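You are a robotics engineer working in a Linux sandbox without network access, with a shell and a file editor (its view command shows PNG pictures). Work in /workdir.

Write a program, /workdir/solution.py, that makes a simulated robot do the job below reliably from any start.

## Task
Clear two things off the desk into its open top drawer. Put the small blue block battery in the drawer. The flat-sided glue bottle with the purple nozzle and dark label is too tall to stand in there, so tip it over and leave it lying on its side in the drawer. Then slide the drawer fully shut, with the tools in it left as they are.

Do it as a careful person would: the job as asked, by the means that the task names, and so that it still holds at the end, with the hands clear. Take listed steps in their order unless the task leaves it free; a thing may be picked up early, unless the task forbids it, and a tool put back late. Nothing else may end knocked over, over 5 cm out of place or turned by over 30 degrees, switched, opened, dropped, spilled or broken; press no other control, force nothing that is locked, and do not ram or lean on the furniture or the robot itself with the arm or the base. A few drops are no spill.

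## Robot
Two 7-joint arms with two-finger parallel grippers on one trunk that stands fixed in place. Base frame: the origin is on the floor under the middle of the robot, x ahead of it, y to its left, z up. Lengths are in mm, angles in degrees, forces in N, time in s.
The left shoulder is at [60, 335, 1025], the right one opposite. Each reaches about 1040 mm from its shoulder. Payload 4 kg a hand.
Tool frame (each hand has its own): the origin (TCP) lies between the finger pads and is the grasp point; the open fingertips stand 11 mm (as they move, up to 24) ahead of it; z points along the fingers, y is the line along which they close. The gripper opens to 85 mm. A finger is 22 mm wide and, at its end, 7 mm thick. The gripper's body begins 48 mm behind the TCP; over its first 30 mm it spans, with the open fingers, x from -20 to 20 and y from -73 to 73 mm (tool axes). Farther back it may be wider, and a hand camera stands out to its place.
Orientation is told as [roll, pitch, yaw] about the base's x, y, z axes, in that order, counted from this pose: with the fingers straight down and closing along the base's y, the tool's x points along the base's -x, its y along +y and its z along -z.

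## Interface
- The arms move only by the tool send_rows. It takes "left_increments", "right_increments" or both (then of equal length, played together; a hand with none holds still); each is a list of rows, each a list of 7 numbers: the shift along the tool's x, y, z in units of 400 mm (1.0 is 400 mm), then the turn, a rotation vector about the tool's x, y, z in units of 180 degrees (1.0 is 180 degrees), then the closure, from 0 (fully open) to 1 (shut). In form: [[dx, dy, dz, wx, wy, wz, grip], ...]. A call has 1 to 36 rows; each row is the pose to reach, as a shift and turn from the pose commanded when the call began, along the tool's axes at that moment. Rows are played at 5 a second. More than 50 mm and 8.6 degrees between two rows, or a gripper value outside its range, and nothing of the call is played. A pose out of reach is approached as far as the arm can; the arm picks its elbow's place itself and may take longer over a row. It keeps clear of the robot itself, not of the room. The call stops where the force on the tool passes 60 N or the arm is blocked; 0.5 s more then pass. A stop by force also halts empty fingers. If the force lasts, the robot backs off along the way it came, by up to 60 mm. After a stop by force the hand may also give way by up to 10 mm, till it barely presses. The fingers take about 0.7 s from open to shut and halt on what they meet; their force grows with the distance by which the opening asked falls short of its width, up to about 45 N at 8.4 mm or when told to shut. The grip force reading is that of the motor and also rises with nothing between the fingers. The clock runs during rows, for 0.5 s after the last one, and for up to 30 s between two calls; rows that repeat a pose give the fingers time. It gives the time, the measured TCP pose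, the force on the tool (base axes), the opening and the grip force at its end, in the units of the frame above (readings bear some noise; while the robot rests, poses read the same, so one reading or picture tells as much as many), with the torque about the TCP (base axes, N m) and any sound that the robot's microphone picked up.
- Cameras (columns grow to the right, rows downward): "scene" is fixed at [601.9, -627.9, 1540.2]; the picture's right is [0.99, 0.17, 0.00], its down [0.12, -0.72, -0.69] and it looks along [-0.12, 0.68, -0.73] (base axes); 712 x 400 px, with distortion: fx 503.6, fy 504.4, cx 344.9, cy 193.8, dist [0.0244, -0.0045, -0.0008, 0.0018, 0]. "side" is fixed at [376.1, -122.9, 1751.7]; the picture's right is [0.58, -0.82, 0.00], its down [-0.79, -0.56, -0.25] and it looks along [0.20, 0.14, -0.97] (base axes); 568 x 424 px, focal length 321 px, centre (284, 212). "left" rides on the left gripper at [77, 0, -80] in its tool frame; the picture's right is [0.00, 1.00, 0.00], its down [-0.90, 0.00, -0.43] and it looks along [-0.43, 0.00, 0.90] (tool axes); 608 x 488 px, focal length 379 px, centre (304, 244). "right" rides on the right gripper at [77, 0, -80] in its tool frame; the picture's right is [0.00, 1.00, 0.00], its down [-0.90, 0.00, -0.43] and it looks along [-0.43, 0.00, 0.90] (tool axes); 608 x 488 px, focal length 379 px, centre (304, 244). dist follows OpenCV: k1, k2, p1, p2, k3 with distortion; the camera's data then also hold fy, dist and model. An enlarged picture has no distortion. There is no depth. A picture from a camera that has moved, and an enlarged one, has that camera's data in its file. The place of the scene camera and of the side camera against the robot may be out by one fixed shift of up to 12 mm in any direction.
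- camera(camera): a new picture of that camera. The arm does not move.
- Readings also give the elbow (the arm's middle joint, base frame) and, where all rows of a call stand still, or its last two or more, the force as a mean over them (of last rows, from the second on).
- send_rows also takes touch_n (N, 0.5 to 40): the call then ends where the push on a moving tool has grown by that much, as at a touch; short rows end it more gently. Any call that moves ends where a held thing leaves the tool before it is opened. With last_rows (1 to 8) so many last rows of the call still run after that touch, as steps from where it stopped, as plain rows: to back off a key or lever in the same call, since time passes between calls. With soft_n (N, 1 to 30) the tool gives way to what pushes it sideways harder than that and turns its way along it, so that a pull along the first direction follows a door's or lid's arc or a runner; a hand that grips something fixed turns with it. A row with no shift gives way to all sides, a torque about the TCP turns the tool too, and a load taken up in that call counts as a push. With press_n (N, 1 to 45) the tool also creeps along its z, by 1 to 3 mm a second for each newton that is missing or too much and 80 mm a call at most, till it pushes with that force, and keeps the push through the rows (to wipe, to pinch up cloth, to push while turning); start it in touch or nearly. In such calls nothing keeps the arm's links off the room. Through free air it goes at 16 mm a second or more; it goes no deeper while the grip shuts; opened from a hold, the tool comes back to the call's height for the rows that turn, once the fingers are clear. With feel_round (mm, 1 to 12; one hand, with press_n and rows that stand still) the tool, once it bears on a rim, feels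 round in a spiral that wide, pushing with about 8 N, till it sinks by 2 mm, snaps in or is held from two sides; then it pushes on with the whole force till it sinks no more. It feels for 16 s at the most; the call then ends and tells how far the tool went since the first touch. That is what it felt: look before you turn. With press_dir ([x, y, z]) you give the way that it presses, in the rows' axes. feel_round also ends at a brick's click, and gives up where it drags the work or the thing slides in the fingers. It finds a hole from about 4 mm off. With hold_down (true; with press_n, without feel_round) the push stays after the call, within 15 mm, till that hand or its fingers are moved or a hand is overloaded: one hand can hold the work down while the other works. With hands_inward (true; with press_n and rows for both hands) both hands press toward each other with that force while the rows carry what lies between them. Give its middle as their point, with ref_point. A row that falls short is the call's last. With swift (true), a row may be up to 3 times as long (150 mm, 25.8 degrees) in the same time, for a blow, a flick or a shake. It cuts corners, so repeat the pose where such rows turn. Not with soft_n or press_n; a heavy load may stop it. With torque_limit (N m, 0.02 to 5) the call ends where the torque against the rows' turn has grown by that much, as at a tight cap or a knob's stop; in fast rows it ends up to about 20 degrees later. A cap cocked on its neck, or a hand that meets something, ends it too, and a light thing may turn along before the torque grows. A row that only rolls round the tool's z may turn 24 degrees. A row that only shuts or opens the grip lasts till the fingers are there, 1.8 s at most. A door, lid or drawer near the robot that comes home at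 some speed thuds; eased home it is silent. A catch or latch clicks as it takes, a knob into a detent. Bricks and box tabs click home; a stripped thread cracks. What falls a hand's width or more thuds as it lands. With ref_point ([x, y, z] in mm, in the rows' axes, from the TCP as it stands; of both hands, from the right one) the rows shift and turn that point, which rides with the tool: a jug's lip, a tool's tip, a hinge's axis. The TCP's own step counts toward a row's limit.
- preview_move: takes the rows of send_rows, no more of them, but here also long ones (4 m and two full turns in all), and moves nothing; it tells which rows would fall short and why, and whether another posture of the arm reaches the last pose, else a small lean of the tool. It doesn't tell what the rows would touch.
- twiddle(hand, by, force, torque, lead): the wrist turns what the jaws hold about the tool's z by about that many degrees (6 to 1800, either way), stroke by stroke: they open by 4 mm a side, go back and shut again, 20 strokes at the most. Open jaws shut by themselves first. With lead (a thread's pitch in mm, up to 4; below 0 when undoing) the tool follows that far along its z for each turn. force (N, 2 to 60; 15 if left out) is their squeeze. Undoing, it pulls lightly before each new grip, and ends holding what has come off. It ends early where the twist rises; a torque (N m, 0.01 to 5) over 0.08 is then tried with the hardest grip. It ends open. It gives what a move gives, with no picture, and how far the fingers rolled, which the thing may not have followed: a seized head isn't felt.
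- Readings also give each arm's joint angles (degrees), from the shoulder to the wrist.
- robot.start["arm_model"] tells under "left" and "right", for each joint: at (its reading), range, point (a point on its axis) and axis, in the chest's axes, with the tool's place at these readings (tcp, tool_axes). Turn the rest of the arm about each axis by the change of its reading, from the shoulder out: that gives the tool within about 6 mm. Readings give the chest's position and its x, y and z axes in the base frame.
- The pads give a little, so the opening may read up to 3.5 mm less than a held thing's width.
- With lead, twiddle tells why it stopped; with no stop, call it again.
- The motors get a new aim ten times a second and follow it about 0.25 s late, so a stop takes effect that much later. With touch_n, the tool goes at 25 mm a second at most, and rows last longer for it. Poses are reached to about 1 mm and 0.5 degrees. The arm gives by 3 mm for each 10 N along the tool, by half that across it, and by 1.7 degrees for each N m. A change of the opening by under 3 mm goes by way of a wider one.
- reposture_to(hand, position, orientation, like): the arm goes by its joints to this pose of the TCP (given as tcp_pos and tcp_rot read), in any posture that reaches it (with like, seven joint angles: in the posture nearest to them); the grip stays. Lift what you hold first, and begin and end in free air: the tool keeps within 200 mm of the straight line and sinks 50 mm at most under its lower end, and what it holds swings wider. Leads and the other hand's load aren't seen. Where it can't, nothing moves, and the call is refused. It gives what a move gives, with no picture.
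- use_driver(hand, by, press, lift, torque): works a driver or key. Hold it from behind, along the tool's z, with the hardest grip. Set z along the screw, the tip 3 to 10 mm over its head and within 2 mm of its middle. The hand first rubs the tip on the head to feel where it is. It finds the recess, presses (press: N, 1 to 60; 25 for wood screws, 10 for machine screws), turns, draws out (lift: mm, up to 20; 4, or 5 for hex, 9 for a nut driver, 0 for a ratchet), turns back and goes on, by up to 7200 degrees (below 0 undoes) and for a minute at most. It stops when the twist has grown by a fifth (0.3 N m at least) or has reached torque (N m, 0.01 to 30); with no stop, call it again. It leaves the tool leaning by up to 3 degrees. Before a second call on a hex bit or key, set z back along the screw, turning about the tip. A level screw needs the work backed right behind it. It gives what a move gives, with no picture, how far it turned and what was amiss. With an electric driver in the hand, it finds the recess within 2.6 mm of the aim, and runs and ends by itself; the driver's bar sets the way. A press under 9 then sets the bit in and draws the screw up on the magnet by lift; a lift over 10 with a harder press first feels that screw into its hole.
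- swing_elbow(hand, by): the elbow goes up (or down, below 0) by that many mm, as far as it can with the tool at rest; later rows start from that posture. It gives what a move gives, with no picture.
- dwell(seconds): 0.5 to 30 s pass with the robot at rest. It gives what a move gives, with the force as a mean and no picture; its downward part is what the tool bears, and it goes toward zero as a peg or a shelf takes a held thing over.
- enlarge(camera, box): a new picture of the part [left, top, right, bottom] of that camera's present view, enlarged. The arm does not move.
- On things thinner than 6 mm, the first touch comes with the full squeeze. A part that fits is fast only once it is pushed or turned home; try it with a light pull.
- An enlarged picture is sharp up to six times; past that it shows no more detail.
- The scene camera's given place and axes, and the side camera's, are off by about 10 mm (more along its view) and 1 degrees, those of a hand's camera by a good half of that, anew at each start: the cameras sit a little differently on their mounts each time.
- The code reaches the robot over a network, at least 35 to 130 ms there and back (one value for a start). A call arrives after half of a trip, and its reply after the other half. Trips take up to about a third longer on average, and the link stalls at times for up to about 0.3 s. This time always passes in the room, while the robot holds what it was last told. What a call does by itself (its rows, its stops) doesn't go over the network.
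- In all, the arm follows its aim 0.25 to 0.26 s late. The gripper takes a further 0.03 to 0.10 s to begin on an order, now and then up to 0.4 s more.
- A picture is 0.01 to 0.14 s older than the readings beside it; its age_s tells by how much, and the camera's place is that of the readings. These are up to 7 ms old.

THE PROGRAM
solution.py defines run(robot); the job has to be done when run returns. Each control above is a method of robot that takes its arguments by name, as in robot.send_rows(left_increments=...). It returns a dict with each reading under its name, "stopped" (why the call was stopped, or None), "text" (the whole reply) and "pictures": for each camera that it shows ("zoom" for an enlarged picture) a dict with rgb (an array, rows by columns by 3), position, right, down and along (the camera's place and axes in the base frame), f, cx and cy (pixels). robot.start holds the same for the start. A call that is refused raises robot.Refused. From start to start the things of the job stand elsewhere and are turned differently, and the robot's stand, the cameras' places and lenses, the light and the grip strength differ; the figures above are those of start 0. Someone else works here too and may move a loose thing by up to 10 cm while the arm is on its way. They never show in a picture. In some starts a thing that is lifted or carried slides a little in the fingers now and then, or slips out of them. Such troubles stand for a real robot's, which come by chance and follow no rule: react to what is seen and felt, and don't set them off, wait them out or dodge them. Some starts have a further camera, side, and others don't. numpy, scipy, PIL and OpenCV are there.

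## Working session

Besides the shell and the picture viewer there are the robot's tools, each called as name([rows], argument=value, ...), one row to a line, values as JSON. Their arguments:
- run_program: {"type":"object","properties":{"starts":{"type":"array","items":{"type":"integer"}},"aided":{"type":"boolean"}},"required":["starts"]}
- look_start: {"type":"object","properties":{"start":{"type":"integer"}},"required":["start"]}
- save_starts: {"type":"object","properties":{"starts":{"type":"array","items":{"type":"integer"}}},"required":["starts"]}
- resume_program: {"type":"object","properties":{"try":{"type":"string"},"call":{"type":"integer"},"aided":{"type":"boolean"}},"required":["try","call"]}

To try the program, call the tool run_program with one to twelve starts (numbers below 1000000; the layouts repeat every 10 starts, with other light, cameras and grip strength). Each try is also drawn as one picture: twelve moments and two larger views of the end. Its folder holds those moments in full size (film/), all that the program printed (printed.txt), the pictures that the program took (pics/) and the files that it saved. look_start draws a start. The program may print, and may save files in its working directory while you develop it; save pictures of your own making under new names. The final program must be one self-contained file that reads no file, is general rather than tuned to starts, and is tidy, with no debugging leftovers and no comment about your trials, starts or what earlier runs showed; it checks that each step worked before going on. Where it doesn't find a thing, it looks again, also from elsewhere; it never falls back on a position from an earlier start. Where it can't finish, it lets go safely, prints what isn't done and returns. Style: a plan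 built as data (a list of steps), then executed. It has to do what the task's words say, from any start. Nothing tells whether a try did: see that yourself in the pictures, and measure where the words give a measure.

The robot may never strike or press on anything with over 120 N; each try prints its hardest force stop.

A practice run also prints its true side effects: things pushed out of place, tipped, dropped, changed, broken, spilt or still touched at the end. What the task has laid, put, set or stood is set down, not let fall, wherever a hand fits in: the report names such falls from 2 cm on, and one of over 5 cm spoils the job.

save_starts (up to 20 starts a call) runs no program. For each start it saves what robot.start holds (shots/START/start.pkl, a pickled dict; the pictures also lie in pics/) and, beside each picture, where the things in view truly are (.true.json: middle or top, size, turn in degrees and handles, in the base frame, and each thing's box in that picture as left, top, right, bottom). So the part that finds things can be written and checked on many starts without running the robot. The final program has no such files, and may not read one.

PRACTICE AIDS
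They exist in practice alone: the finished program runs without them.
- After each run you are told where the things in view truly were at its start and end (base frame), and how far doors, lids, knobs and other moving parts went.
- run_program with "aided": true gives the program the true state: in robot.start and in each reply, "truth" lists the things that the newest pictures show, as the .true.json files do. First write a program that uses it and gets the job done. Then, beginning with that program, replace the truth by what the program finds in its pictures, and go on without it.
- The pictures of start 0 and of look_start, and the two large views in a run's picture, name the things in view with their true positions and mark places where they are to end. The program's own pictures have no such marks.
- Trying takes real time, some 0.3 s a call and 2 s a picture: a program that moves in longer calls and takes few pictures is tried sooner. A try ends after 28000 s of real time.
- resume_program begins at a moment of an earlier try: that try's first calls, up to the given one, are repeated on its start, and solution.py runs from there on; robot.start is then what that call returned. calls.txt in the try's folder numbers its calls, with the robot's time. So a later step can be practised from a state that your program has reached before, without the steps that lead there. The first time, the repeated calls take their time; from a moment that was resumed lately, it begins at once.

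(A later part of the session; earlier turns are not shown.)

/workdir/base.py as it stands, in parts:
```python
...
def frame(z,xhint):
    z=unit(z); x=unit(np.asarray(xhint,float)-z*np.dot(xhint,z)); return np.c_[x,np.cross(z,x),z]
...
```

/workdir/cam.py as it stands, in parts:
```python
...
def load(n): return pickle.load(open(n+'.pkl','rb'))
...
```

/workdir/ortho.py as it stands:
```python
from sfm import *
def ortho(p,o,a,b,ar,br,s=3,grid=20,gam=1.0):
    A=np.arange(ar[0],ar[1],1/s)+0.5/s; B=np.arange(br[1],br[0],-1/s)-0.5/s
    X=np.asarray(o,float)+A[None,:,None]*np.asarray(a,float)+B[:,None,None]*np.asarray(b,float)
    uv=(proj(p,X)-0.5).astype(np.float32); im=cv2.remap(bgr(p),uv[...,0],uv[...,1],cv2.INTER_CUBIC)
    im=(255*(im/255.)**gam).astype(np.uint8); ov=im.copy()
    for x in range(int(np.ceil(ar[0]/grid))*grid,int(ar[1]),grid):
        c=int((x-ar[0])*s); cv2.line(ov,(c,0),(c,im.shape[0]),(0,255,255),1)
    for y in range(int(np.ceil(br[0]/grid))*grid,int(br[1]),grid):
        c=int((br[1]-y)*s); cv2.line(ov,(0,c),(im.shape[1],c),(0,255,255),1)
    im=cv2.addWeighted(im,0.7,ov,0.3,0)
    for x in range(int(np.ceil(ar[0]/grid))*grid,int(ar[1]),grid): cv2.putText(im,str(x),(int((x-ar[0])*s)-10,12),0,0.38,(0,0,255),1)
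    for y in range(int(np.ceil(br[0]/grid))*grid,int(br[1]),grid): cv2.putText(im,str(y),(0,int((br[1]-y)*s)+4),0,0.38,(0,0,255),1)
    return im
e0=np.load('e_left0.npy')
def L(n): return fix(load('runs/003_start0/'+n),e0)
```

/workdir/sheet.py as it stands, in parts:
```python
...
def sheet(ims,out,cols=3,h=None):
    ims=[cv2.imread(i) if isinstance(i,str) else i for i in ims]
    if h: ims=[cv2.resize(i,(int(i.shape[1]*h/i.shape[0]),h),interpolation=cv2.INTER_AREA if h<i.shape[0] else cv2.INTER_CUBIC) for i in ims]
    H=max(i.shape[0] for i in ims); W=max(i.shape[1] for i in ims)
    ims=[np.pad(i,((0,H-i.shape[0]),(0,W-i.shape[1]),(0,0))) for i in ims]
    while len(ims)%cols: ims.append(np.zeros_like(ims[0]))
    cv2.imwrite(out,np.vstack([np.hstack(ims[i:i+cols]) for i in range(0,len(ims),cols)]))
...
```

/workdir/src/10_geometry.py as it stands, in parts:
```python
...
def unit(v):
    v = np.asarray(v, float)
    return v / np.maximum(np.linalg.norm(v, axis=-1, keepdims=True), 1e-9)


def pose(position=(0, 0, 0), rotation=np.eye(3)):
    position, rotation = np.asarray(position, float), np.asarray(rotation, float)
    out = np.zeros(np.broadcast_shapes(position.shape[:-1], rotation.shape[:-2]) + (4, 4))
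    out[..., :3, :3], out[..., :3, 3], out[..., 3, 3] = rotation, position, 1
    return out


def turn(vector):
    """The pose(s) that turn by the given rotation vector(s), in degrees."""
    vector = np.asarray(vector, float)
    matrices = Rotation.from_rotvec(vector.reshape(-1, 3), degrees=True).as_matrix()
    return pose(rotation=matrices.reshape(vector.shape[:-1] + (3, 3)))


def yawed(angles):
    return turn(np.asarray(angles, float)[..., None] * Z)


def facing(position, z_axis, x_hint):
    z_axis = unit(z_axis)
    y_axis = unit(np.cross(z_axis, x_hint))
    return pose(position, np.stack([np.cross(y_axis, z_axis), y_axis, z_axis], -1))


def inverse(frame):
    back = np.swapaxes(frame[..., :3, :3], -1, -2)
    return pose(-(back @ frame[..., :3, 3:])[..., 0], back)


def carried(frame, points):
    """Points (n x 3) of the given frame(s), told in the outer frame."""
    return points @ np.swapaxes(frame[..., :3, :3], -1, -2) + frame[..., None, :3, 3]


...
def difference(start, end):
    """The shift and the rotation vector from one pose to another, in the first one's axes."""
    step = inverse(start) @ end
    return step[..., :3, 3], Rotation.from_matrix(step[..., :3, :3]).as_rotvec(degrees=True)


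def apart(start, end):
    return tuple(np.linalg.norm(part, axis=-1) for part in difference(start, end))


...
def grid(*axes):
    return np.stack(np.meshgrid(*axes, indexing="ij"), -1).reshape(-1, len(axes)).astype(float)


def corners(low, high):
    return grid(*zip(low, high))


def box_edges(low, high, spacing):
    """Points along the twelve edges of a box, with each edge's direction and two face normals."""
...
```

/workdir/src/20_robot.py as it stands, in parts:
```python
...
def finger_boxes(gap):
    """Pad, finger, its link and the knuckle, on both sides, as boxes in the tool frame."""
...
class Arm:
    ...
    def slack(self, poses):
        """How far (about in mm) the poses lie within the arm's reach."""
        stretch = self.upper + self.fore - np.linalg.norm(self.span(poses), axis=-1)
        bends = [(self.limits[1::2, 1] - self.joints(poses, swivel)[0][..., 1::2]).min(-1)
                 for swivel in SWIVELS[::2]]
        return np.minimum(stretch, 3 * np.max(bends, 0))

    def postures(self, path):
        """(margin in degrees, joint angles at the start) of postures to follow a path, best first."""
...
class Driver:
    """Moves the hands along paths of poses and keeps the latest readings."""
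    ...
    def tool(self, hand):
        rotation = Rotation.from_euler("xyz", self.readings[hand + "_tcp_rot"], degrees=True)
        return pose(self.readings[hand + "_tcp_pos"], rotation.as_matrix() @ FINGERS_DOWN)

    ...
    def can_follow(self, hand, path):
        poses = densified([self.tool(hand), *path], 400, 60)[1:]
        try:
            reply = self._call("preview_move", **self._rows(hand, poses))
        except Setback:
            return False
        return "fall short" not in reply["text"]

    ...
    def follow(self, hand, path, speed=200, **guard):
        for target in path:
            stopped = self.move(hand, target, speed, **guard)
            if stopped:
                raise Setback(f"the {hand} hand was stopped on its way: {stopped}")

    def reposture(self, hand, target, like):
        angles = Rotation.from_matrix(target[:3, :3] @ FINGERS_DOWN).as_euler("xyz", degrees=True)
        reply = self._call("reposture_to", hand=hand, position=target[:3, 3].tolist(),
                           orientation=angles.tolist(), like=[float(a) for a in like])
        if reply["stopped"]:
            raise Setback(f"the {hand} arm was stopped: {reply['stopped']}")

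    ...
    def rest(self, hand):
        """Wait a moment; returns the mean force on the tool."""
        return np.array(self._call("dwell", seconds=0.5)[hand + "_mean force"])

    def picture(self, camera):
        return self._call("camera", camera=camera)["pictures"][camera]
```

```bash
cd /workdir; cat > src/30_views.py <<'E'

# ---------------------------------------------------------------------------------- pictures

WARM, BLUE, PURPLE, DARK, ANY = range(5)


class View:
    """One undistorted picture with its camera; a hand's own fingers are masked out."""

    def __init__(self, picture, hand=None, gap=OPEN):
        self.hand, self.gap = hand, gap
        self.given = pose(picture["position"],
                          np.stack([picture[k] for k in ("right", "down", "along")], 1))
        self.focal = np.array([picture["f"], picture.get("fy", picture["f"])])
        self.centre = np.array([picture["cx"], picture["cy"]]) - 0.5
        self.rgb = np.ascontiguousarray(picture["rgb"])
        if "dist" in picture:
            lens = np.vstack([np.c_[np.diag(self.focal), self.centre], Z])
            self.rgb = cv2.undistort(self.rgb, lens, np.array(picture["dist"], float))
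        r, g, b = cv2.split(np.log(cv2.GaussianBlur(self.rgb.astype(np.float32), (0, 0), 0.7) + 12))
        self.colours = cv2.merge([r - b, np.minimum(b - g, 2 * (g - r) + 0.1),
                                  np.minimum(r - g, b - g), -(r + g + b) / 3])
        self._features = None
        self.correct(None)

    def correct(self, error):
        """Apply the camera's mounting error (None while it isn't known)."""
        offset = np.eye(4) if error is None else pose(error[:3]) @ turn(error[3:])
        self.frame = self.given @ offset
        self.eye = self.frame[:3, 3]
        fingers = np.zeros(self.rgb.shape[:2], np.uint8)
        if self.hand:
            for box in finger_boxes(self.gap):
                seen = carried(inverse(CAMERA_MOUNT @ offset), corners(*box))
                cv2.fillConvexPoly(fingers, cv2.convexHull(np.int32(self._pixels(seen))), 1)
            fingers = cv2.dilate(fingers, np.ones((45 if error is None else 11,) * 2, np.uint8))
        self.open = fingers == 0

    def _pixels(self, seen):
        return seen[..., :2] / np.maximum(seen[..., 2:], 1.0) * self.focal + self.centre

    def project(self, points):
        return self._pixels((points - self.eye) @ self.frame[:3, :3])

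    def sights(self, pixels):
        """Unit directions of pixels in the camera's own axes."""
        flat = (np.asarray(pixels, float) - self.centre) / self.focal
        return unit(np.concatenate([flat, np.ones(flat.shape[:-1] + (1,))], -1))

    def ray(self, pixels):
        return self.sights(pixels) @ self.frame[:3, :3].T

    def at_level(self, pixel, height):
        ray = self.ray(pixel)
        return self.eye + ray * (height - self.eye[2]) / min(ray[2], -1e-3)

    def sample(self, points, image=None):
        """The colours (or another image's values) at these points, and which of them show."""
        pixels = self.project(points.reshape(-1, 3)).astype(np.float32)
        size = self.open.shape[::-1]
        cells = np.clip(pixels + 0.5, 0, np.subtract(size, 1)).astype(int)
        shows = ((pixels > 1) & (pixels < np.subtract(size, 2))).all(1)
        shows &= self.open[cells[:, 1], cells[:, 0]]
        rows = np.pad(pixels, ((0, 1024 - len(pixels) % 1024), (0, 0))).reshape(-1, 1024, 2)
        values = cv2.remap(self.colours if image is None else image, rows, None, cv2.INTER_LINEAR)
        values = values.reshape(rows.size // 2, -1)[:len(pixels)]
        return values.reshape(points.shape[:-1] + values.shape[-1:]), shows.reshape(points.shape[:-1])

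    def blobs(self, channel, level):
        """(pixel, area) of the patches in which a colour channel passes the level."""
        mask = np.uint8((self.colours[..., channel] > level) & self.open)
        mask = cv2.morphologyEx(mask, cv2.MORPH_CLOSE, np.ones((5, 5), np.uint8))
        _, _, stats, middles = cv2.connectedComponentsWithStats(mask)
        return [(m, s[4]) for m, s in zip(middles[1:], stats[1:]) if s[4] >= 12]

    def features(self):
        if self._features is None:
            grey = cv2.cvtColor(self.rgb, cv2.COLOR_RGB2GRAY)
            sift = cv2.SIFT_create(1500, contrastThreshold=0.01, enable_precise_upscale=True)
            points, descriptors = sift.detectAndCompute(grey, np.uint8(self.open))
            self._features = self.sights(np.reshape([p.pt for p in points], (-1, 2))), descriptors
        return self._features


def sight_errors(first, second, a, b):
    """By how many degrees matched lines of sight from two camera poses miss each other."""
    a, b = a @ first[:3, :3].T, b @ second[:3, :3].T
    baseline = unit(second[:3, 3] - first[:3, 3])
    across_a, across_b = np.cross(baseline, a), np.cross(baseline, b)
    return np.degrees(np.sum(across_a * b, 1) / np.sqrt(np.sum(across_a ** 2 + across_b ** 2, 1)))


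def matched_sights(first, second):
    (a, a_marks), (b, b_marks) = first.features(), second.features()
    if min(len(a), len(b)) < 2 or np.linalg.norm(first.eye - second.eye) < 30:
        return a[:0], b[:0]
    pairs = np.array([(best.queryIdx, best.trainIdx)
                      for best, other in cv2.BFMatcher().knnMatch(a_marks, b_marks, k=2)
                      if best.distance < 0.78 * other.distance], int).reshape(-1, 2)
    a, b = a[pairs[:, 0]], b[pairs[:, 1]]
    plausible = np.abs(sight_errors(first.given, second.given, a, b)) < 2
    return a[plausible], b[plausible]


def mounting_errors(views):
    """Each hand camera's error (shift, turn) that makes the views agree, and its doubt in mm."""
    pairs = [(first, second, *matched_sights(first, second))
             for first, second in itertools.combinations(views, 2)]
    pairs = [pair for pair in pairs if len(pair[2]) >= 8]
    usual = np.tile([5, 5, 5, 0.5, 0.5, 0.5], 2)
    noise = 0.05

    def misfit(errors):
        offset = {hand: pose(e[:3]) @ turn(e[3:]) for hand, e in zip(HANDS, errors.reshape(2, 6))}
        return np.concatenate([sight_errors(first.given @ offset[first.hand],
                                            second.given @ offset[second.hand], a, b) / noise
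                               for first, second, a, b in pairs] + [errors / usual / 2])

    errors = np.zeros(12)
    for tolerance in (10, 3, 1):
        fit = least_squares(misfit, errors, loss="cauchy", f_scale=tolerance, x_scale=usual)
        errors = fit.x
    spread = np.sqrt(np.diag(np.linalg.inv(fit.jac.T @ fit.jac + np.diag(usual ** -2.0))))
    doubt = (spread / usual * 5).reshape(2, 6).max(1)
    return dict(zip(HANDS, errors.reshape(2, 6))), dict(zip(HANDS, doubt))


class Outline:
    """Short edge pieces of a model, scored by the colour step that pictures show across them.

    A piece counts where it lies on the silhouette; a marking counts wherever it faces the camera.
    """

    def __init__(self, *groups):
        """Each group is (pieces, channel, outward); outward is None for silhouette pieces."""
        pieces = np.concatenate([group[0] for group in groups])
        self.middle, self.piece, self.first, self.second = pieces.transpose(1, 0, 2)
        self.channel = np.concatenate([np.full(len(p), channel) for p, channel, _ in groups])
        self.marking = np.concatenate([np.full(len(p), out is not None) for p, _, out in groups])
        self.outward = np.concatenate([p[:, 2] + p[:, 3] if out is None else p[:, 0] * 0 + out
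                                       for p, _, out in groups])

    def evidence(self, poses, view, probe):
        """For each pose: the summed colour steps, the length seen and the whole length (pixels)."""
        eyes = inverse(poses)[:, :3] @ np.r_[view.eye, 1]
        first, second = (eyes @ n.T > np.sum(n * self.middle, 1) for n in (self.first, self.second))
        which, edge = np.nonzero(np.where(self.marking, first | second, first != second))
        sight = self.middle[edge] - eyes[which]
        distance = np.linalg.norm(sight, axis=1)
        across = np.cross(self.piece[edge], sight) / distance[:, None]
        length = np.linalg.norm(across, axis=1) + 1e-9
        pixel = distance / view.focal[0]
        side = np.sign(np.sum(across * self.outward[edge], 1))
        across *= (side * np.maximum(probe, 1.3 * pixel) / length)[:, None]
        rotation = poses[which, :3, :3]
        middle = np.einsum("nij,nj->ni", rotation, self.middle[edge]) + poses[which, :3, 3]
        across = np.einsum("nij,nj->ni", rotation, across)
        (inside, outside), shows = view.sample(np.stack([middle - across, middle + across]))
        step = (inside - outside) / (0.12, 0.3, 0.25, 0.4)
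        step = np.c_[step, np.hypot(step[:, WARM], 1.5 * step[:, DARK])]
        step = step[np.arange(len(edge)), self.channel[edge]]
        weight = length / np.maximum(pixel, 0.5)
        seen = weight * shows.all(0)
        return np.array([np.bincount(which, w, len(poses))
                         for w in (seen * step / np.sqrt(1 + step ** 2), seen, weight)])

    def score(self, poses, views, probe=1.0):
        """The mean colour step along the outline, up to 1; parts out of sight weigh a little."""
        steps, seen, whole = sum(self.evidence(poses, view, probe) for view in views)
        return steps / (0.9 * seen + 0.1 * whole + 1)

    def fitted(self, start, views, spread, axes=np.eye(3), rounds=7):
        """The best pose near start and its score; spread bounds shift and turn along the axes."""
        random = np.random.default_rng(0)
        spread = np.array(spread, float)
        count = 20 * np.count_nonzero(spread)
        pivot = pose(start[:3, 3], axes)
        size = np.percentile(np.linalg.norm(self.middle, axis=1), 50)

        def varied(changes):
            return pivot @ pose(changes[:, :3]) @ turn(changes[:, 3:]) @ inverse(pivot) @ start

        mean = np.zeros(6)
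        for _ in range(rounds):
            changes = np.vstack([mean, mean + spread * random.standard_normal((count, 6))])
            probe = min(6.0, 0.7 * max(spread[:3].max(), np.radians(spread[3:].max()) * size / 2))
            order = np.argsort(-self.score(varied(changes), views, probe))
            best = changes[order[:count // 7 + 2]]
            spread = 0.3 * spread + 0.7 * np.sqrt(np.mean((best - 0.5 * (mean + best.mean(0))) ** 2, 0))
            mean = best.mean(0)
        found = varied(mean[None])
        return found[0], self.score(found, views, 1.5)[0]

E
cat > src/40_models.py <<'E'

# ------------------------------------------------------------------------------------ models

DESK_HEIGHT, DESK_THICKNESS, DESK_END = 750.0, 25.0, -230.0
PANEL_SHUT, FULL_TRAVEL = 40.0, 380.0
PANEL = ((0, -208, -183), (18, 208, -31))
DRAWER_INSIDE, DRAWER_OUTSIDE, DRAWER_FRONT, DRAWER_BACK = 168.0, 180.0, 30.0, 400.0
DRAWER_RIM, DRAWER_FLOOR = -58.0, -156.0
HANDLE = ((-41, -86, -97), (0, 86, -83))


def desk_edge_outline():
    edges = box_edges((0, -200, -DESK_THICKNESS), (700, 700, 0), 15)
    return Outline((edges[edges[:, 0, 0] == 0], WARM, None))


def drawer_outline():
    panel = box_edges(*PANEL, 12)
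    panel = panel[(panel[:, 0, 2] > -110) | (panel[:, 0, 0] == 0)]
    groups = [(panel, WARM, None)]
    for side in (-1, 1):
        floor = box_edges((40, -DRAWER_INSIDE, DRAWER_FLOOR), (220, DRAWER_INSIDE, 0), 20)
        wall = box_edges((40, -DRAWER_OUTSIDE, -168), (220, DRAWER_OUTSIDE, DRAWER_RIM - 3), 12)
        groups.append((wall[(wall[:, 1, 0] > 0) & (wall[:, 0, 1] * side > 0)], ANY, None))
    return Outline(*groups)

E
cat > dev.py <<'E'
import glob,pickle,json,time,sys,os
_src=''.join(open(f).read() for f in sorted(glob.glob('/workdir/src/[0-9]*.py')))
exec(compile(_src,'all','exec'))
np.set_printoptions(precision=1,suppress=True,linewidth=200)
def truth(s):
    T={}
    for f in glob.glob(f'/workdir/shots/{s%10}/pics/*.true.json'):
        for t in json.load(open(f))['things']: T[t['name']]=t
    f=T['top desk drawer floor']; F=pose(f['top'])@yawed(f['yaw']+90)
    out={'desk':F@pose((50,0,156)),'drawer':F@pose((-210,0,156))}
    for n,k in(('battery','block battery'),('bottle','glue bottle')): out[n]=pose(T[k]['centre'])@yawed(T[k]['yaw'])
    return out
def start(s): return pickle.load(open(f'/workdir/shots/{s}/start.pkl','rb'))
def startviews(s): return [View(p,c if c in HANDS else None) for c,p in start(s)['pictures'].items()]
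E
cat > t1.py <<'E'
from dev import *
edge=desk_edge_outline(); dr=drawer_outline(); print(len(edge.middle),len(dr.middle))
for s in range(20):
    t=time.time(); V=startviews(s); T=truth(s)
    g=grid(np.arange(-75,76,2.5),np.arange(350,1000,12))
    P=yawed(g[:,0])@pose(np.c_[g[:,1],0*g[:,1]-150,0*g[:,1]+750]); sc=edge.score(P,V,14)
    k=sc.argmax(); E,se=edge.fitted(P[k],V,(8,0,0,0,0,1.5),P[k,:3,:3])
    g=grid(np.arange(-340,-100,10),np.arange(-700,701,12),[0]); P=E@pose(g); sd=dr.score(P,V,7); k=sd.argmax()
    D,s2=dr.fitted(P[k],V,(6,8,0,0,0,1),E[:3,:3])
    print(s,'edge %.2f %.2f'%(sc.max(),se),np.r_[difference(T['desk'],E)][[0,5]],'drawer %.2f %.2f'%(sd.max(),s2),np.r_[difference(T['drawer'],D)][[0,1,5]],'rival %.2f'%sd[np.linalg.norm(g-g[k],axis=1)>50].max(),'%.1fs'%(time.time()-t),flush=True)
E
python3 t1.py
```

```text
124 209
0 edge 0.58 0.33 [-6.5 -0. ] drawer 0.60 0.37 [ 8.2 -6.2  0.3] rival 0.44 3.1s
1 edge 0.52 0.15 [-17.8  -3.2] drawer 0.43 0.29 [-1.1  3.  -0.9] rival 0.33 3.0s
2 edge 0.49 0.16 [-16.7  -1.5] drawer 0.60 0.48 [ 0.4  3.5 -0.6] rival 0.49 2.9s
3 edge 0.56 0.26 [-6.2 -0.1] drawer 0.65 0.51 [2.9 0.3 0.3] rival 0.51 3.3s
4 edge 0.35 0.09 [-30.6  -0.8] drawer 0.61 0.42 [2.9 4.9 0.5] rival 0.46 3.1s
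5 edge 0.40 0.20 [-3.7 -0.1] drawer 0.58 0.39 [-9.4  0.6 -0. ] rival 0.40 2.9s
6 edge 0.45 0.36 [ 6.4 -0.9] drawer 0.58 0.39 [ -3.9 -26.5  -0.2] rival 0.50 3.0s
7 edge 0.44 0.22 [-0.2 -0.4] drawer 0.52 0.42 [ 3.4 -8.7  0.1] rival 0.40 3.2s
8 edge 0.43 0.14 [-17.7  -1.3] drawer 0.57 0.38 [ 6.2  5.6 -0.4] rival 0.53 3.3s
9 edge 0.41 0.21 [ 7.5 -0.5] drawer 0.60 0.34 [2.5 2.6 0.1] rival 0.47 3.3s
10 edge 0.65 0.33 [-6.9 -0.2] drawer 0.69 0.47 [  1.4 -10.8   0.5] rival 0.55 3.0s
11 edge 0.46 0.16 [-31.5  -3.3] drawer 0.44 0.41 [ 0.9 -8.7  0.2] rival 0.38 3.2s
12 edge 0.42 0.29 [ 3.3 -0.1] drawer 0.69 0.52 [ 5.3 -2.   0.4] rival 0.55 3.3s
13 edge 0.48 0.27 [56.3  4.6] drawer 0.34 0.24 [-2.2 -9.1  3.4] rival 0.28 3.8s
14 edge 0.46 0.25 [-8.9 -0.2] drawer 0.63 0.46 [ 3.4 -1.3  0.4] rival 0.50 3.1s
15 edge 0.47 0.24 [ 6.4 -0.5] drawer 0.69 0.48 [ 1.8  1.3 -0.4] rival 0.55 3.1s
16 edge 0.52 0.24 [-4.5  0.5] drawer 0.58 0.43 [-0.1  0.   0.1] rival 0.46 2.9s
17 edge 0.48 0.26 [ 3.7 -0.3] drawer 0.56 0.44 [ 5.7  0.4 -0.1] rival 0.41 2.7s
18 edge 0.45 0.17 [-20.   -2.3] drawer 0.52 0.32 [  4.1 -47.9   0.4] rival 0.46 3.1s
19 edge 0.43 0.28 [-3.3  0.2] drawer 0.57 0.41 [ 3.6 -0.6 -0.8] rival 0.45 3.1s
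```

```bash
cd /workdir; cat > t0.py <<'E'
from ortho import *; from sheet import sheet
import pickle
p=pickle.load(open('shots/5/start.pkl','rb'))['pictures']['side']; q=pickle.load(open('shots/16/start.pkl','rb'))['pictures']['scene']
ims=[ortho(x,[0,0,740],[0,-1,0],[1,0,0],(-500,500),(-200,300),0.8,50,0.6) for x in(p,q)]
a=np.radians(-126); u=np.array([np.cos(a),np.sin(a),0]); v=np.array([-u[1],u[0],0])
b=[ortho(L('c3'),[701,167,750]+s*9*v,u,[0,0,1],(-30,30),(-8,58),6,10) for s in(-1,)]+[ortho(L('c1'),[701,167,795],u,v,(-30,30),(-33,33),6,10)]
sheet(ims+[np.hstack(b)],'viz/a.png',2)
E
python3 t0.py
```

```text
(no output)
```

View /workdir/viz/a.png

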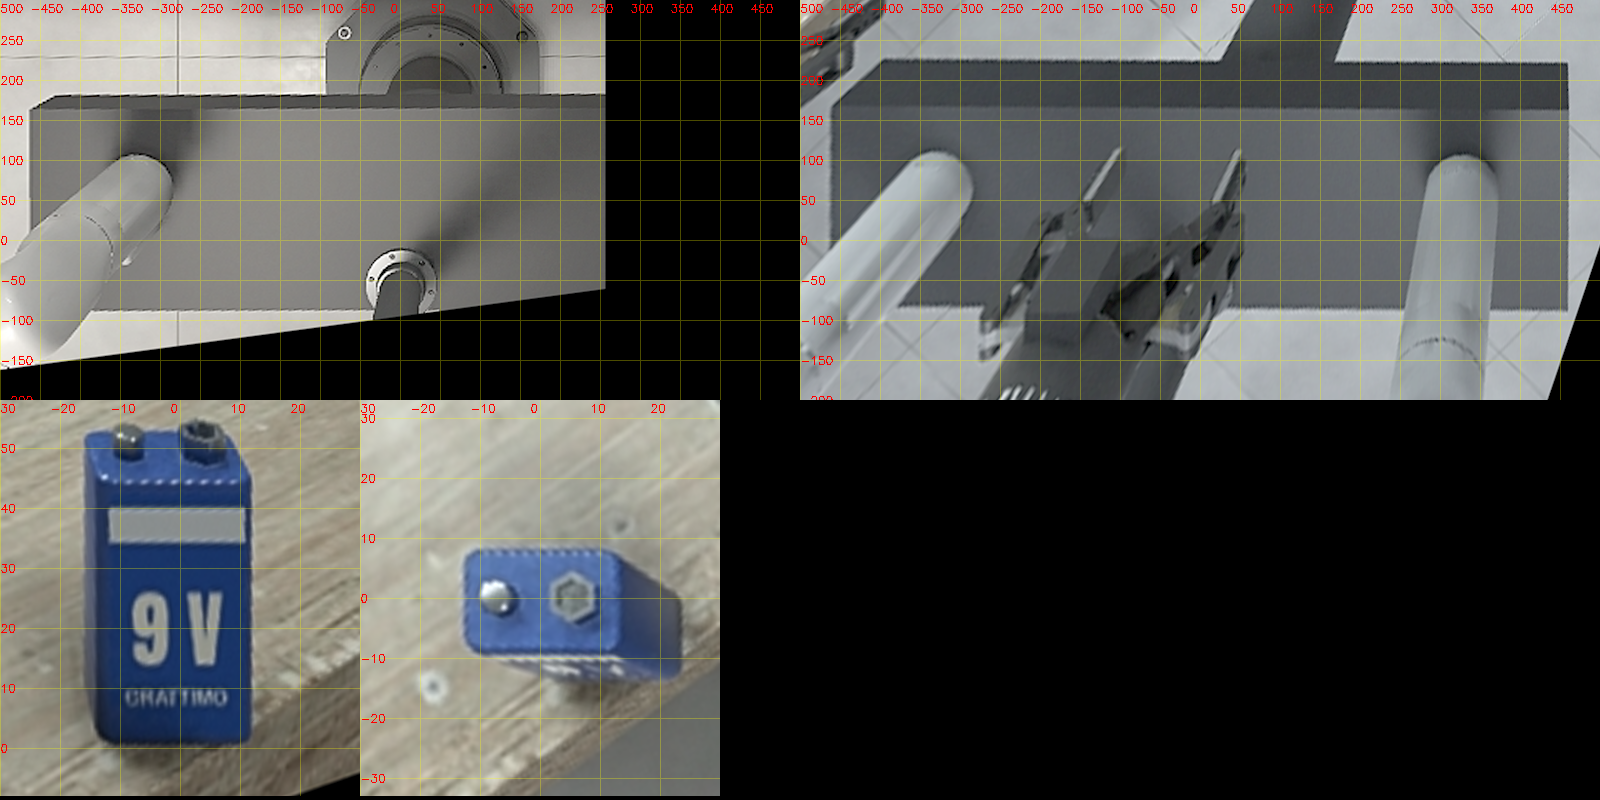

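```bash
cd /workdir; cat > src/40_models.py <<'E'

# ------------------------------------------------------------------------------------ models

# The desk, in the desk frame; the drawer, in a frame that lies on the face of its front panel.
DESK_HEIGHT, DESK_THICKNESS, DESK_END, DESK_WORK_DEPTH = 750.0, 25.0, -230.0, 420.0
PANEL_SHUT, FULL_TRAVEL = 40.0, 380.0
PANEL = ((0, -208, -183), (18, 208, -31))
HANDLE = ((-41, -86, -97), (0, 86, -83))
DRAWER_INSIDE, DRAWER_OUTSIDE, DRAWER_FRONT, DRAWER_BACK = 168.0, 180.0, 30.0, 400.0
DRAWER_RIM, DRAWER_FLOOR = -58.0, -156.0


def desk_edge_outline():
    edges = box_edges((0, -200, -DESK_THICKNESS), (700, 700, 0), 15)
    return Outline((edges[edges[:, 0, 0] == 0], WARM, None))


def drawer_outline():
    panel = box_edges(*PANEL, 12)
    panel = panel[(panel[:, 0, 2] > -110) | (panel[:, 0, 0] == 0)]
    walls = box_edges((40, -DRAWER_OUTSIDE, -168), (220, DRAWER_OUTSIDE, DRAWER_RIM - 3), 12)
    return Outline((panel, WARM, None), (walls[walls[:, 1, 0] > 0], ANY, None))


def lofted(sections, count=32):
    """Rings of points round z, from rows of (z, half width, half thickness, squareness)."""
    z, a, b, power = np.array(sections, float).T[..., None]
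    angle = 2 * np.pi * np.arange(count) / count
    cos, sin = np.cos(angle), np.sin(angle)
    radius = (np.abs(cos) ** power + np.abs(sin) ** power) ** (-1 / power)
    return np.stack([a * radius * cos, b * radius * sin, z + 0 * cos], -1)


def ring_edges(rings):
    """Edge pieces of the closed surface through the rings, in the form that box_edges gives."""
    around, upward = np.roll(rings, -1, 1) - rings, np.diff(rings, axis=0)
    faces = unit(np.cross(around[:-1] + around[1:], upward + np.roll(upward, -1, 1)))
    capped = np.concatenate([faces[:1] * 0 - Z, faces, faces[:1] * 0 + Z])
    sides = np.stack([rings[:-1] + upward / 2, upward, faces, np.roll(faces, 1, 1)], 2)
    rims = np.stack([rings + around / 2, around, capped[:-1], capped[1:]], 2)
    return np.concatenate([sides, rims]).reshape(-1, 4, 3)


def grasps_round(closing_axis, approaches, points, depths):
    """Tool poses in a thing's frame, from both sides and with the camera either way round."""
    return np.array([side @ facing(point - depth * unit(way), way, np.cross(closing_axis, way) * sign)
                     for way, point, depth, sign, side in itertools.product(
                         approaches, np.array(points, float), depths, (1, -1), yawed([0, 180]))])


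@dataclass
class Thing:
    """A loose thing.  Its z runs from foot to top, and half a turn about z leaves it the same."""
    name: str
    outline: Outline
    surface: np.ndarray      # points on its surface
    colour: int              # the channel in which it stands out ...
    landmark: np.ndarray     # ... round this point
    rests: tuple             # poses in which it rests on the plane z = 0
    stowed: tuple            # those of them that will do in the drawer
    grasps: np.ndarray       # tool poses in its frame, and for each of them ...
    widths: np.ndarray       # ... what lies between the pads
    merits: np.ndarray       # ... and how much it is preferred, in mm of clearance
    pose: np.ndarray = None


def block_battery():
    half = np.array([13, 8.75, 22.5])
    edges = box_edges(0.4 - half, half - 0.4, 4)
    upright, flat, on_edge = pose(22.5 * Z), pose(8.75 * Z) @ turn(90 * X), pose(13 * Z) @ turn(90 * Y)
    angles = np.radians(np.arange(-90, 91, 15))[:, None]
    across = [grasps_round(closing, np.cos(angles) * other + np.sin(angles) * Z, [(0, 0, 0)], (11, 17))
              for closing, other in ((Y, X), (X, Y))]
    grasps = np.concatenate(across)
    widths = np.repeat([17.5, 26.0], len(across[0]))
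    depths = np.linalg.norm(grasps[:, :3, 3], axis=1)
    return Thing("battery", Outline((edges, BLUE, None)), box_edges(-half, half, 9)[:, 0], BLUE,
                 np.zeros(3), (upright, flat, on_edge), (upright, flat, on_edge), grasps, widths,
                 -0.5 * (depths - 11) - 0.2 * (widths - 17.5))


def glue_bottle():
    body = lofted([(-60, 30.5, 18.5, 2.7)] + [(z, 33, 21, 2.7) for z in np.linspace(-56, 35, 10)]
                  + [(42, 30.8, 20.2, 2.6), (50, 26, 17.3, 2.4), (60, 19.3, 15, 2.2), (69, 13.5, 13, 2)])
    cap = lofted([(z, 14.5, 14.5, 2) for z in (72, 77, 83, 88.5)], 20)
    nozzle = lofted([(z, r, r, 2) for z, r in zip(np.linspace(91, 115, 5), np.linspace(7, 3.3, 5))], 12)
    groups = [(ring_edges(body), ANY, None), (ring_edges(cap), PURPLE, None),
              (ring_edges(nozzle)[np.r_[:48, 96:108]], PURPLE, None)]
    for x, y in grid((-1, 1), (-1, 1)):
        normal = unit((0.55 * x, 0.83 * y, 0))
        label = [((26.5 * x, 15.6 * y, z), 9 * Z, normal, normal) for z in range(-42, 10, 9)]
        groups.append((np.array(label), DARK, (x, -0.66 * y, 0)))
    upright, flat = pose(60 * Z), pose(21 * Z) @ turn(-90 * X)

    def pitched(way, angles):
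        angles = np.radians(angles)[:, None]
        return np.cos(angles) * way - np.sin(angles) * Z

    wide = grasps_round(X, pitched(Y, [0, 10, 15, 22, 30]), [(0, 0, -2), (0, 0, 10)], (4,))
    narrow = grasps_round(Y, pitched(X, [15, 30]), [(0, 0, 15)], (12,))
    grasps = np.concatenate([wide, narrow])
    surface = np.concatenate([body[::2, ::2], cap[::3, :16], nozzle[2::2].repeat(2, 1)[:, :16]])
    return Thing("glue bottle", Outline(*groups), surface.reshape(-1, 3), PURPLE, 86 * Z,
                 (upright, flat), (flat,), grasps, np.repeat([66.0, 42.0], [len(wide), len(narrow)]),
                 np.zeros(len(grasps)))

E
cat > src/50_room.py <<'E'

# -------------------------------------------------------------------------------------- room

CELL = 3.0
MAP_LOW, MAP_SIZE = np.array([-100.0, -900.0]), (480, 660)
FAR = 60.0
SUPPORT_SINK = 7.0


def prism(points):
    """An upright obstacle round the points: (distance map, bottom, top)."""
    outline = cv2.convexHull(np.int32(np.round((points[:, 1::-1] - MAP_LOW[::-1]) / CELL * 16)))
    mask = cv2.fillConvexPoly(np.zeros(MAP_SIZE, np.uint8), outline, 1, shift=4)
    return slab(mask, points[:, 2].min(), points[:, 2].max())


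def slab(mask, bottom, top):
    return cv2.distanceTransform(np.uint8(mask == 0), cv2.DIST_L2, 5) * CELL, bottom, top


def map_cells(points):
    cells = np.clip(((points[..., :2] - MAP_LOW) / CELL + 0.5).astype(int), 0, np.subtract(MAP_SIZE, 1))
    return cells[..., 0] * MAP_SIZE[1] + cells[..., 1]


def clearance(obstacles, poses, balls):
    """For each pose, the least distance from the balls (or points) to any obstacle, up to FAR."""
    radii = balls[:, 3] if balls.shape[1] == 4 else 0
    flat, least = poses.reshape(-1, 4, 4), []
    for chunk in np.array_split(flat, len(flat) // 200 + 1):
        points = carried(chunk, balls[:, :3])
        cells, height = map_cells(points), points[..., 2].astype(np.float32)
        squares = np.full(height.shape, 1e6, np.float32)
        for distance, bottom, top in obstacles:
            beyond = np.maximum(np.maximum(np.float32(bottom) - height, height - np.float32(top)), 0)
            np.minimum(squares, np.minimum(distance.take(cells), 1e3) ** 2 + beyond ** 2, out=squares)
        least.append((np.sqrt(squares) - radii).min(1, initial=FAR))
    return np.concatenate(least).reshape(poses.shape[:-2])


def furniture(desk, drawer):
    """The desk, the drawer and the robot's stand as obstacles.

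    Surfaces to set things on are put a little too low, so that the fingers may come near them.
    """
    inner, outer = DRAWER_INSIDE, DRAWER_OUTSIDE
    boxes = [(desk, (0, DESK_END, -DESK_THICKNESS), (800, 1400, -SUPPORT_SINK)),
             (desk, (DESK_WORK_DEPTH, DESK_END, 0), (800, 1400, 400)),
             (desk, (PANEL_SHUT + 18, -210, -700), (800, 210, -DESK_THICKNESS)),
             (drawer, *PANEL), (drawer, *HANDLE),
             (drawer, (18, -outer, -170), (DRAWER_BACK, outer, DRAWER_FLOOR - SUPPORT_SINK)),
             (drawer, (18, inner, -170), (DRAWER_BACK, outer, DRAWER_RIM)),
             (drawer, (18, -outer, -170), (DRAWER_BACK, -inner, DRAWER_RIM)),
             (drawer, (18, -outer, -170), (DRAWER_FRONT, outer, DRAWER_RIM)),
             (np.eye(4), (-90, -470, 0), (180, 470, 760))]
    return merged([prism(carried(frame, corners(low, high))) for frame, low, high in boxes])


def merged(obstacles):
    """The same obstacles, with those of equal bottom and top joined."""
    joined = {}
    for distance, bottom, top in obstacles:
        key = round(bottom), round(top)
        joined[key] = np.minimum(joined.get(key, distance), distance)
    return [(distance, *key) for key, distance in joined.items()]

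E
cat > src/60_look.py <<'E'

# ------------------------------------------------------------------------------------ seeing

HIGH = 290.0


def viewpoints(target, distances, tilts=(5, 20, 35, 50)):
    """Tool poses from which the hand camera looks at the target."""
    distance, tilt, side, roll = grid(distances, tilts, range(0, 360, 30), range(0, 360, 30)).T
    camera = pose(target) @ yawed(side) @ turn((180 - tilt)[:, None] * Y) @ yawed(roll - side)
    camera = camera @ pose(-distance[:, None] * Z) @ turn(-5 * X)
    return camera @ inverse(CAMERA_MOUNT)


def find_desk(views, rough):
    """The desk and drawer frames and how well the drawer's outline fits, searched from scratch."""
    edge, front = desk_edge_outline(), drawer_outline()
    yaw, distance = grid(np.arange(-80, 81, 2.5), np.arange(300, 1000, 12)).T
    lines = yawed(yaw) @ pose(np.c_[distance, 0 * yaw - 150, 0 * yaw + DESK_HEIGHT])
    line = lines[edge.score(lines, views, 14).argmax()]
    fronts = line @ pose(grid(np.arange(-370, -100, 10), np.arange(-700, 800, 12), [0]))
    drawer = fronts[front.score(fronts, views, 7).argmax()]
    drawer, _ = front.fitted(drawer, views, (6, 15, 0, 0, 0, 2), drawer[:3, :3])
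    drawer, quality = front.fitted(drawer, views, (2, 3, 0 if rough else 3, 0, 0, 0.4), drawer[:3, :3])
    edges = drawer @ pose(grid(np.arange(80, 380, 2), [0], [0]))
    desk = edges[edge.score(edges, views, 6 if rough else 3).argmax()]
    desk, _ = edge.fitted(desk, views, (2, 0, 0, 0, 0, 0), desk[:3, :3])
    return desk, drawer, quality

E
cat > survey_main.py <<'E'

def run(robot):
    import pickle,time
    d=Driver(robot); rec=[]
    V=[View(p,c if c in HANDS else None) for c,p in robot.start['pictures'].items()]
    for c,p in robot.start['pictures'].items(): rec.append(dict(pic=dict(p),hand=c if c in HANDS else None,gap=85,tag='start'))
    desk,drawer,q=find_desk(V,True); print(desk[:3,3],drawer[:3,3],q)
    def goto(h,T):
        if d.can_follow(h,[T]): d.follow(h,[T],300); how='rows'
        else:
            m,like=d.arms[h].postures([T])[0]; d.reposture(h,T,like); how='reposture'
        e1=apart(d.tool(h),T); d.rest(h)
        print(h,how,np.round(T[:3,3]),np.round(e1,2),np.round(apart(d.tool(h),T),2),d.readings[h+'_joint angles'],d.readings['t'])
    def park(h):
        s=d.arms[h].side; goto(h,pose((380,s*480,1100))@yawed(s*50)@pose(rotation=FINGERS_DOWN))
    def look(h,target,n,dist,tag,low=1040):
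        P=viewpoints(target,dist); P=P[(P[:,2,3]>low)&(P[:,2,3]<low+120)]; P=P[d.arms[h].slack(P)>50]; seen=[]
        for i in range(n):
            if not len(P): print('no viewpoint',h,tag); return
            s,a=apart(d.tool(h),P); dirs=unit((P@CAMERA_MOUNT)[:,:3,3]-target); cost=s+3*a
            for w in seen: cost=cost+25*np.maximum(0,35-np.degrees(np.arccos(np.clip(dirs@w,-1,1))))
            for k in np.argsort(cost)[:30]:
                if d.arms[h].postures([d.tool(h),P[k]])[0][0]>5: break
            goto(h,P[k]); seen.append(dirs[k]); rec.append(dict(pic=dict(d.picture(h)),hand=h,gap=d.gap(h),tag=tag))
    park('right')
    look('left',carried(desk,np.array([[130,320,30.]]))[0],3,(400,480),'desk')
    look('left',carried(drawer,np.array([[130,0,-100.]]))[0],2,(480,560,640),'drawer',980)
    park('left')
    look('right',carried(drawer,np.array([[130,0,-100.]]))[0],2,(480,560,640),'drawer',980)
    look('right',carried(desk,np.array([[150,50,0.]]))[0],2,(450,550,650),'desk')
    pickle.dump(rec,open('rec.pkl','wb'))
E
cat src/[0-9]*.py survey_main.py > solution.py; python3 -c "
from dev import *
for t in(block_battery(),glue_bottle()): print(len(t.outline.middle),t.grasps.shape,t.surface.shape)"
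```

```text
96 (208, 4, 4) (40, 3)
1152 (48, 4, 4) (192, 3)
```

run_program(starts=[1,7])

```text
start 1: the program crashed; ended at 47 s after 32 calls; force stops 0; side effects: none; picture: runs/004_start1/film.png
truly, at the start (base frame, mm): block battery middle [864.0, 205.0, 774.0], turned -78.0 degrees; top desk drawer floor top [640.0, -120.0, 594.0], turned -90.0 degrees; glue bottle middle [784.0, 188.0, 837.0], turned 144.0 degrees; top desk drawer middle [643.0, -120.0, 621.0], slid to 300.0 (shut 0.0, open 380.0); insulating tape middle [510.0, 0.0, 603.0], turned -90.0 degrees; tape measure middle [505.0, -230.0, 627.0], turned -82.0 degrees
truly, at the end (base frame, mm): block battery middle [864.0, 205.0, 774.0], turned -78.0 degrees; top desk drawer floor top [640.0, -120.0, 594.0], turned -90.0 degrees; glue bottle middle [784.0, 188.0, 837.0], turned 144.0 degrees; top desk drawer middle [643.0, -120.0, 621.0], slid to 300.0 (shut 0.0, open 380.0)
truly, parts that move: top desk drawer slides from 0 (shut) to 380 (open) mm: 300 at the start, 300 to 300 on the way, 300 at the end; tester slider slides from 0 (shut) to 14 (open) mm: -0 at the start, -0 to -0 on the way, -0 at the end
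[ 696.15288193 -118.24552629  750.        ] [ 433.07378722 -121.29689633  750.        ] 0.437031648830867
right rows [ 380. -480. 1100.] [1.42 0.32] [1.22 0.22] [-44.1, 6.4, -21.1, 90.4, 2.1, 83.4, 152.8] 7.8
left rows [ 561.  203. 1057.] [0.83 0.2 ] [0.82 0.2 ] [-12.8, 14.6, -41.0, 99.1, 30.5, 46.1, 138.1] 10.9
left reposture [ 692.  430. 1057.] [0.19 0.12] [0.33 0.06] [-22.4, 43.0, 0.9, 48.1, -30.0, 85.6, -95.5] 24.5
left rows [ 712.  216. 1060.] [0.91 0.2 ] [1.14 0.26] [21.3, 32.5, 8.0, 66.4, 12.7, 58.1, -83.7] 28.8
left rows [ 541.  112. 1047.] [1.85 0.24] [1.65 0.24] [12.2, 20.0, -6.8, 85.2, -11.6, 60.2, -77.1] 32.1
left rows [ 492. -142. 1023.] [1.45 0.35] [1.77 0.36] [58.4, 44.7, -1.6, 49.2, 26.1, 83.8, -92.0] 35.8
left rows [ 380.  480. 1100.] [2.89 0.41] [2.83 0.42] [-79.6, 13.9, -68.0, 89.6, 12.9, 85.2, 140.7] 42.9
right rows [ 433. -422. 1078.] [1.6  0.33] [1.6  0.33] [-56.3, 27.4, -20.8, 85.7, -31.0, 94.6, 166.0] 46.6
Traceback (most recent call last):
  File "solution.py", line 715, in run
    look('right',carried(drawer,np.array([[130,0,-100.]]))[0],2,(480,560,640),'drawer',980)
    ~~~~^^^^^^^^^^^^^^^^^^^^^^^^^^^^^^^^^^^^^^^^^^^^^^^^^^^^^^^^^^^^^^^^^^^^^^^^^^^^^^^^^^^
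  File "solution.py", line 710, in look
    goto(h,P[k]); seen.append(dirs[k]); rec.append(dict(pic=dict(d.picture(h)),hand=h,gap=d.gap(h),tag=tag))
    ~~~~^^^^^^^^
  File "solution.py", line 695, in goto
    if d.can_follow(h,[T]): d.follow(h,[T],300); how='rows'
                            ~~~~~~~~^^^^^^^^^^^
  File "solution.py", line 270, in follow
    stopped = self.move(hand, target, speed, **guard)
  File "solution.py", line 259, in move
    reply = self._call("send_rows", **self._rows(hand, poses), **guard)
  File "solution.py", line 232, in _call
    raise Setback(f"the robot refused {control}: {refusal}") from None
<run_path>.Setback: the robot refused send_rows: row 3 steps farther than a row can; nothing moved

start 7: the program crashed; ended at 4 s after 2 calls; force stops 0; side effects: none; picture: runs/004_start7/film.png
truly, at the start (base frame, mm): block battery middle [482.0, 769.0, 774.0], turned 174.0 degrees; top desk drawer floor top [573.0, 332.0, 594.0], turned -45.0 degrees; glue bottle middle [519.0, 522.0, 837.0], turned 69.0 degrees; top desk drawer middle [575.0, 335.0, 621.0], slid to 300.0 (shut 0.0, open 380.0); battery tester middle [682.0, 739.0, 764.0], turned -42.0 degrees; tester slider middle [713.0, 725.0, 773.0], slid to -0.0 (shut 0.0, open 14.0); drilled plywood offcut middle [634.0, 802.0, 754.0], turned 37.0 degrees; microfibre cloth middle [760.0, 432.0, 753.0]; sponge middle [841.0, 615.0, 766.0]; tape measure middle [555.0, 159.0, 627.0], turned -37.0 degrees; pencil middle [651.0, 424.0, 598.0], turned -40.0 degrees
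truly, at the end (base frame, mm): block battery middle [482.0, 769.0, 774.0], turned 174.0 degrees; top desk drawer floor top [573.0, 332.0, 594.0], turned -45.0 degrees; glue bottle middle [519.0, 522.0, 837.0], turned 69.0 degrees; top desk drawer middle [575.0, 335.0, 621.0], slid to 300.0 (shut 0.0, open 380.0); battery tester middle [682.0, 739.0, 764.0], turned -42.0 degrees; tester slider middle [713.0, 725.0, 773.0], slid to -0.0 (shut 0.0, open 14.0); drilled plywood offcut middle [634.0, 802.0, 754.0], turned 37.0 degrees; microfibre cloth middle [760.0, 432.0, 753.0]; sponge middle [841.0, 615.0, 766.0]; tape measure middle [555.0, 159.0, 627.0], turned -37.0 degrees; pencil middle [651.0, 424.0, 598.0], turned -40.0 degrees
truly, parts that move: top desk drawer slides from 0 (shut) to 380 (open) mm: 300 at the start, 300 to 300 on the way, 300 at the end; tester slider slides from 0 (shut) to 14 (open) mm: -0 at the start, -0 to -0 on the way, -0 at the end
[615.51465173 363.19556091 750.        ] [433.09374698 179.78146992 750.        ] 0.4201018124401536
Traceback (most recent call last):
  File "solution.py", line 711, in run
    park('right')
    ~~~~^^^^^^^^^
  File "solution.py", line 701, in park
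    s=d.arms[h].side; goto(h,pose((380,s*480,1100))@yawed(s*50)@pose(rotation=FINGERS_DOWN))
                      ~~~~^^^^^^^^^^^^^^^^^^^^^^^^^^^^^^^^^^^^^^^^^^^^^^^^^^^^^^^^^^^^^^^^^^
  File "solution.py", line 695, in goto
    if d.can_follow(h,[T]): d.follow(h,[T],300); how='rows'
                            ~~~~~~~~^^^^^^^^^^^
  File "solution.py", line 270, in follow
    stopped = self.move(hand, target, speed, **guard)
  File "solution.py", line 259, in move
    reply = self._call("send_rows", **self._rows(hand, poses), **guard)
  File "solution.py", line 232, in _call
    raise Setback(f"the robot refused {control}: {refusal}") from None
<run_path>.Setback: the robot refused send_rows: row 3 steps farther than a row can; nothing moved
```

```bash
cd /workdir; sed -i 's/d.follow(h,\[T\],300)/d.follow(h,[T],240)/' survey_main.py; cat src/[0-9]*.py survey_main.py > solution.py
```

```text
(no output)
```

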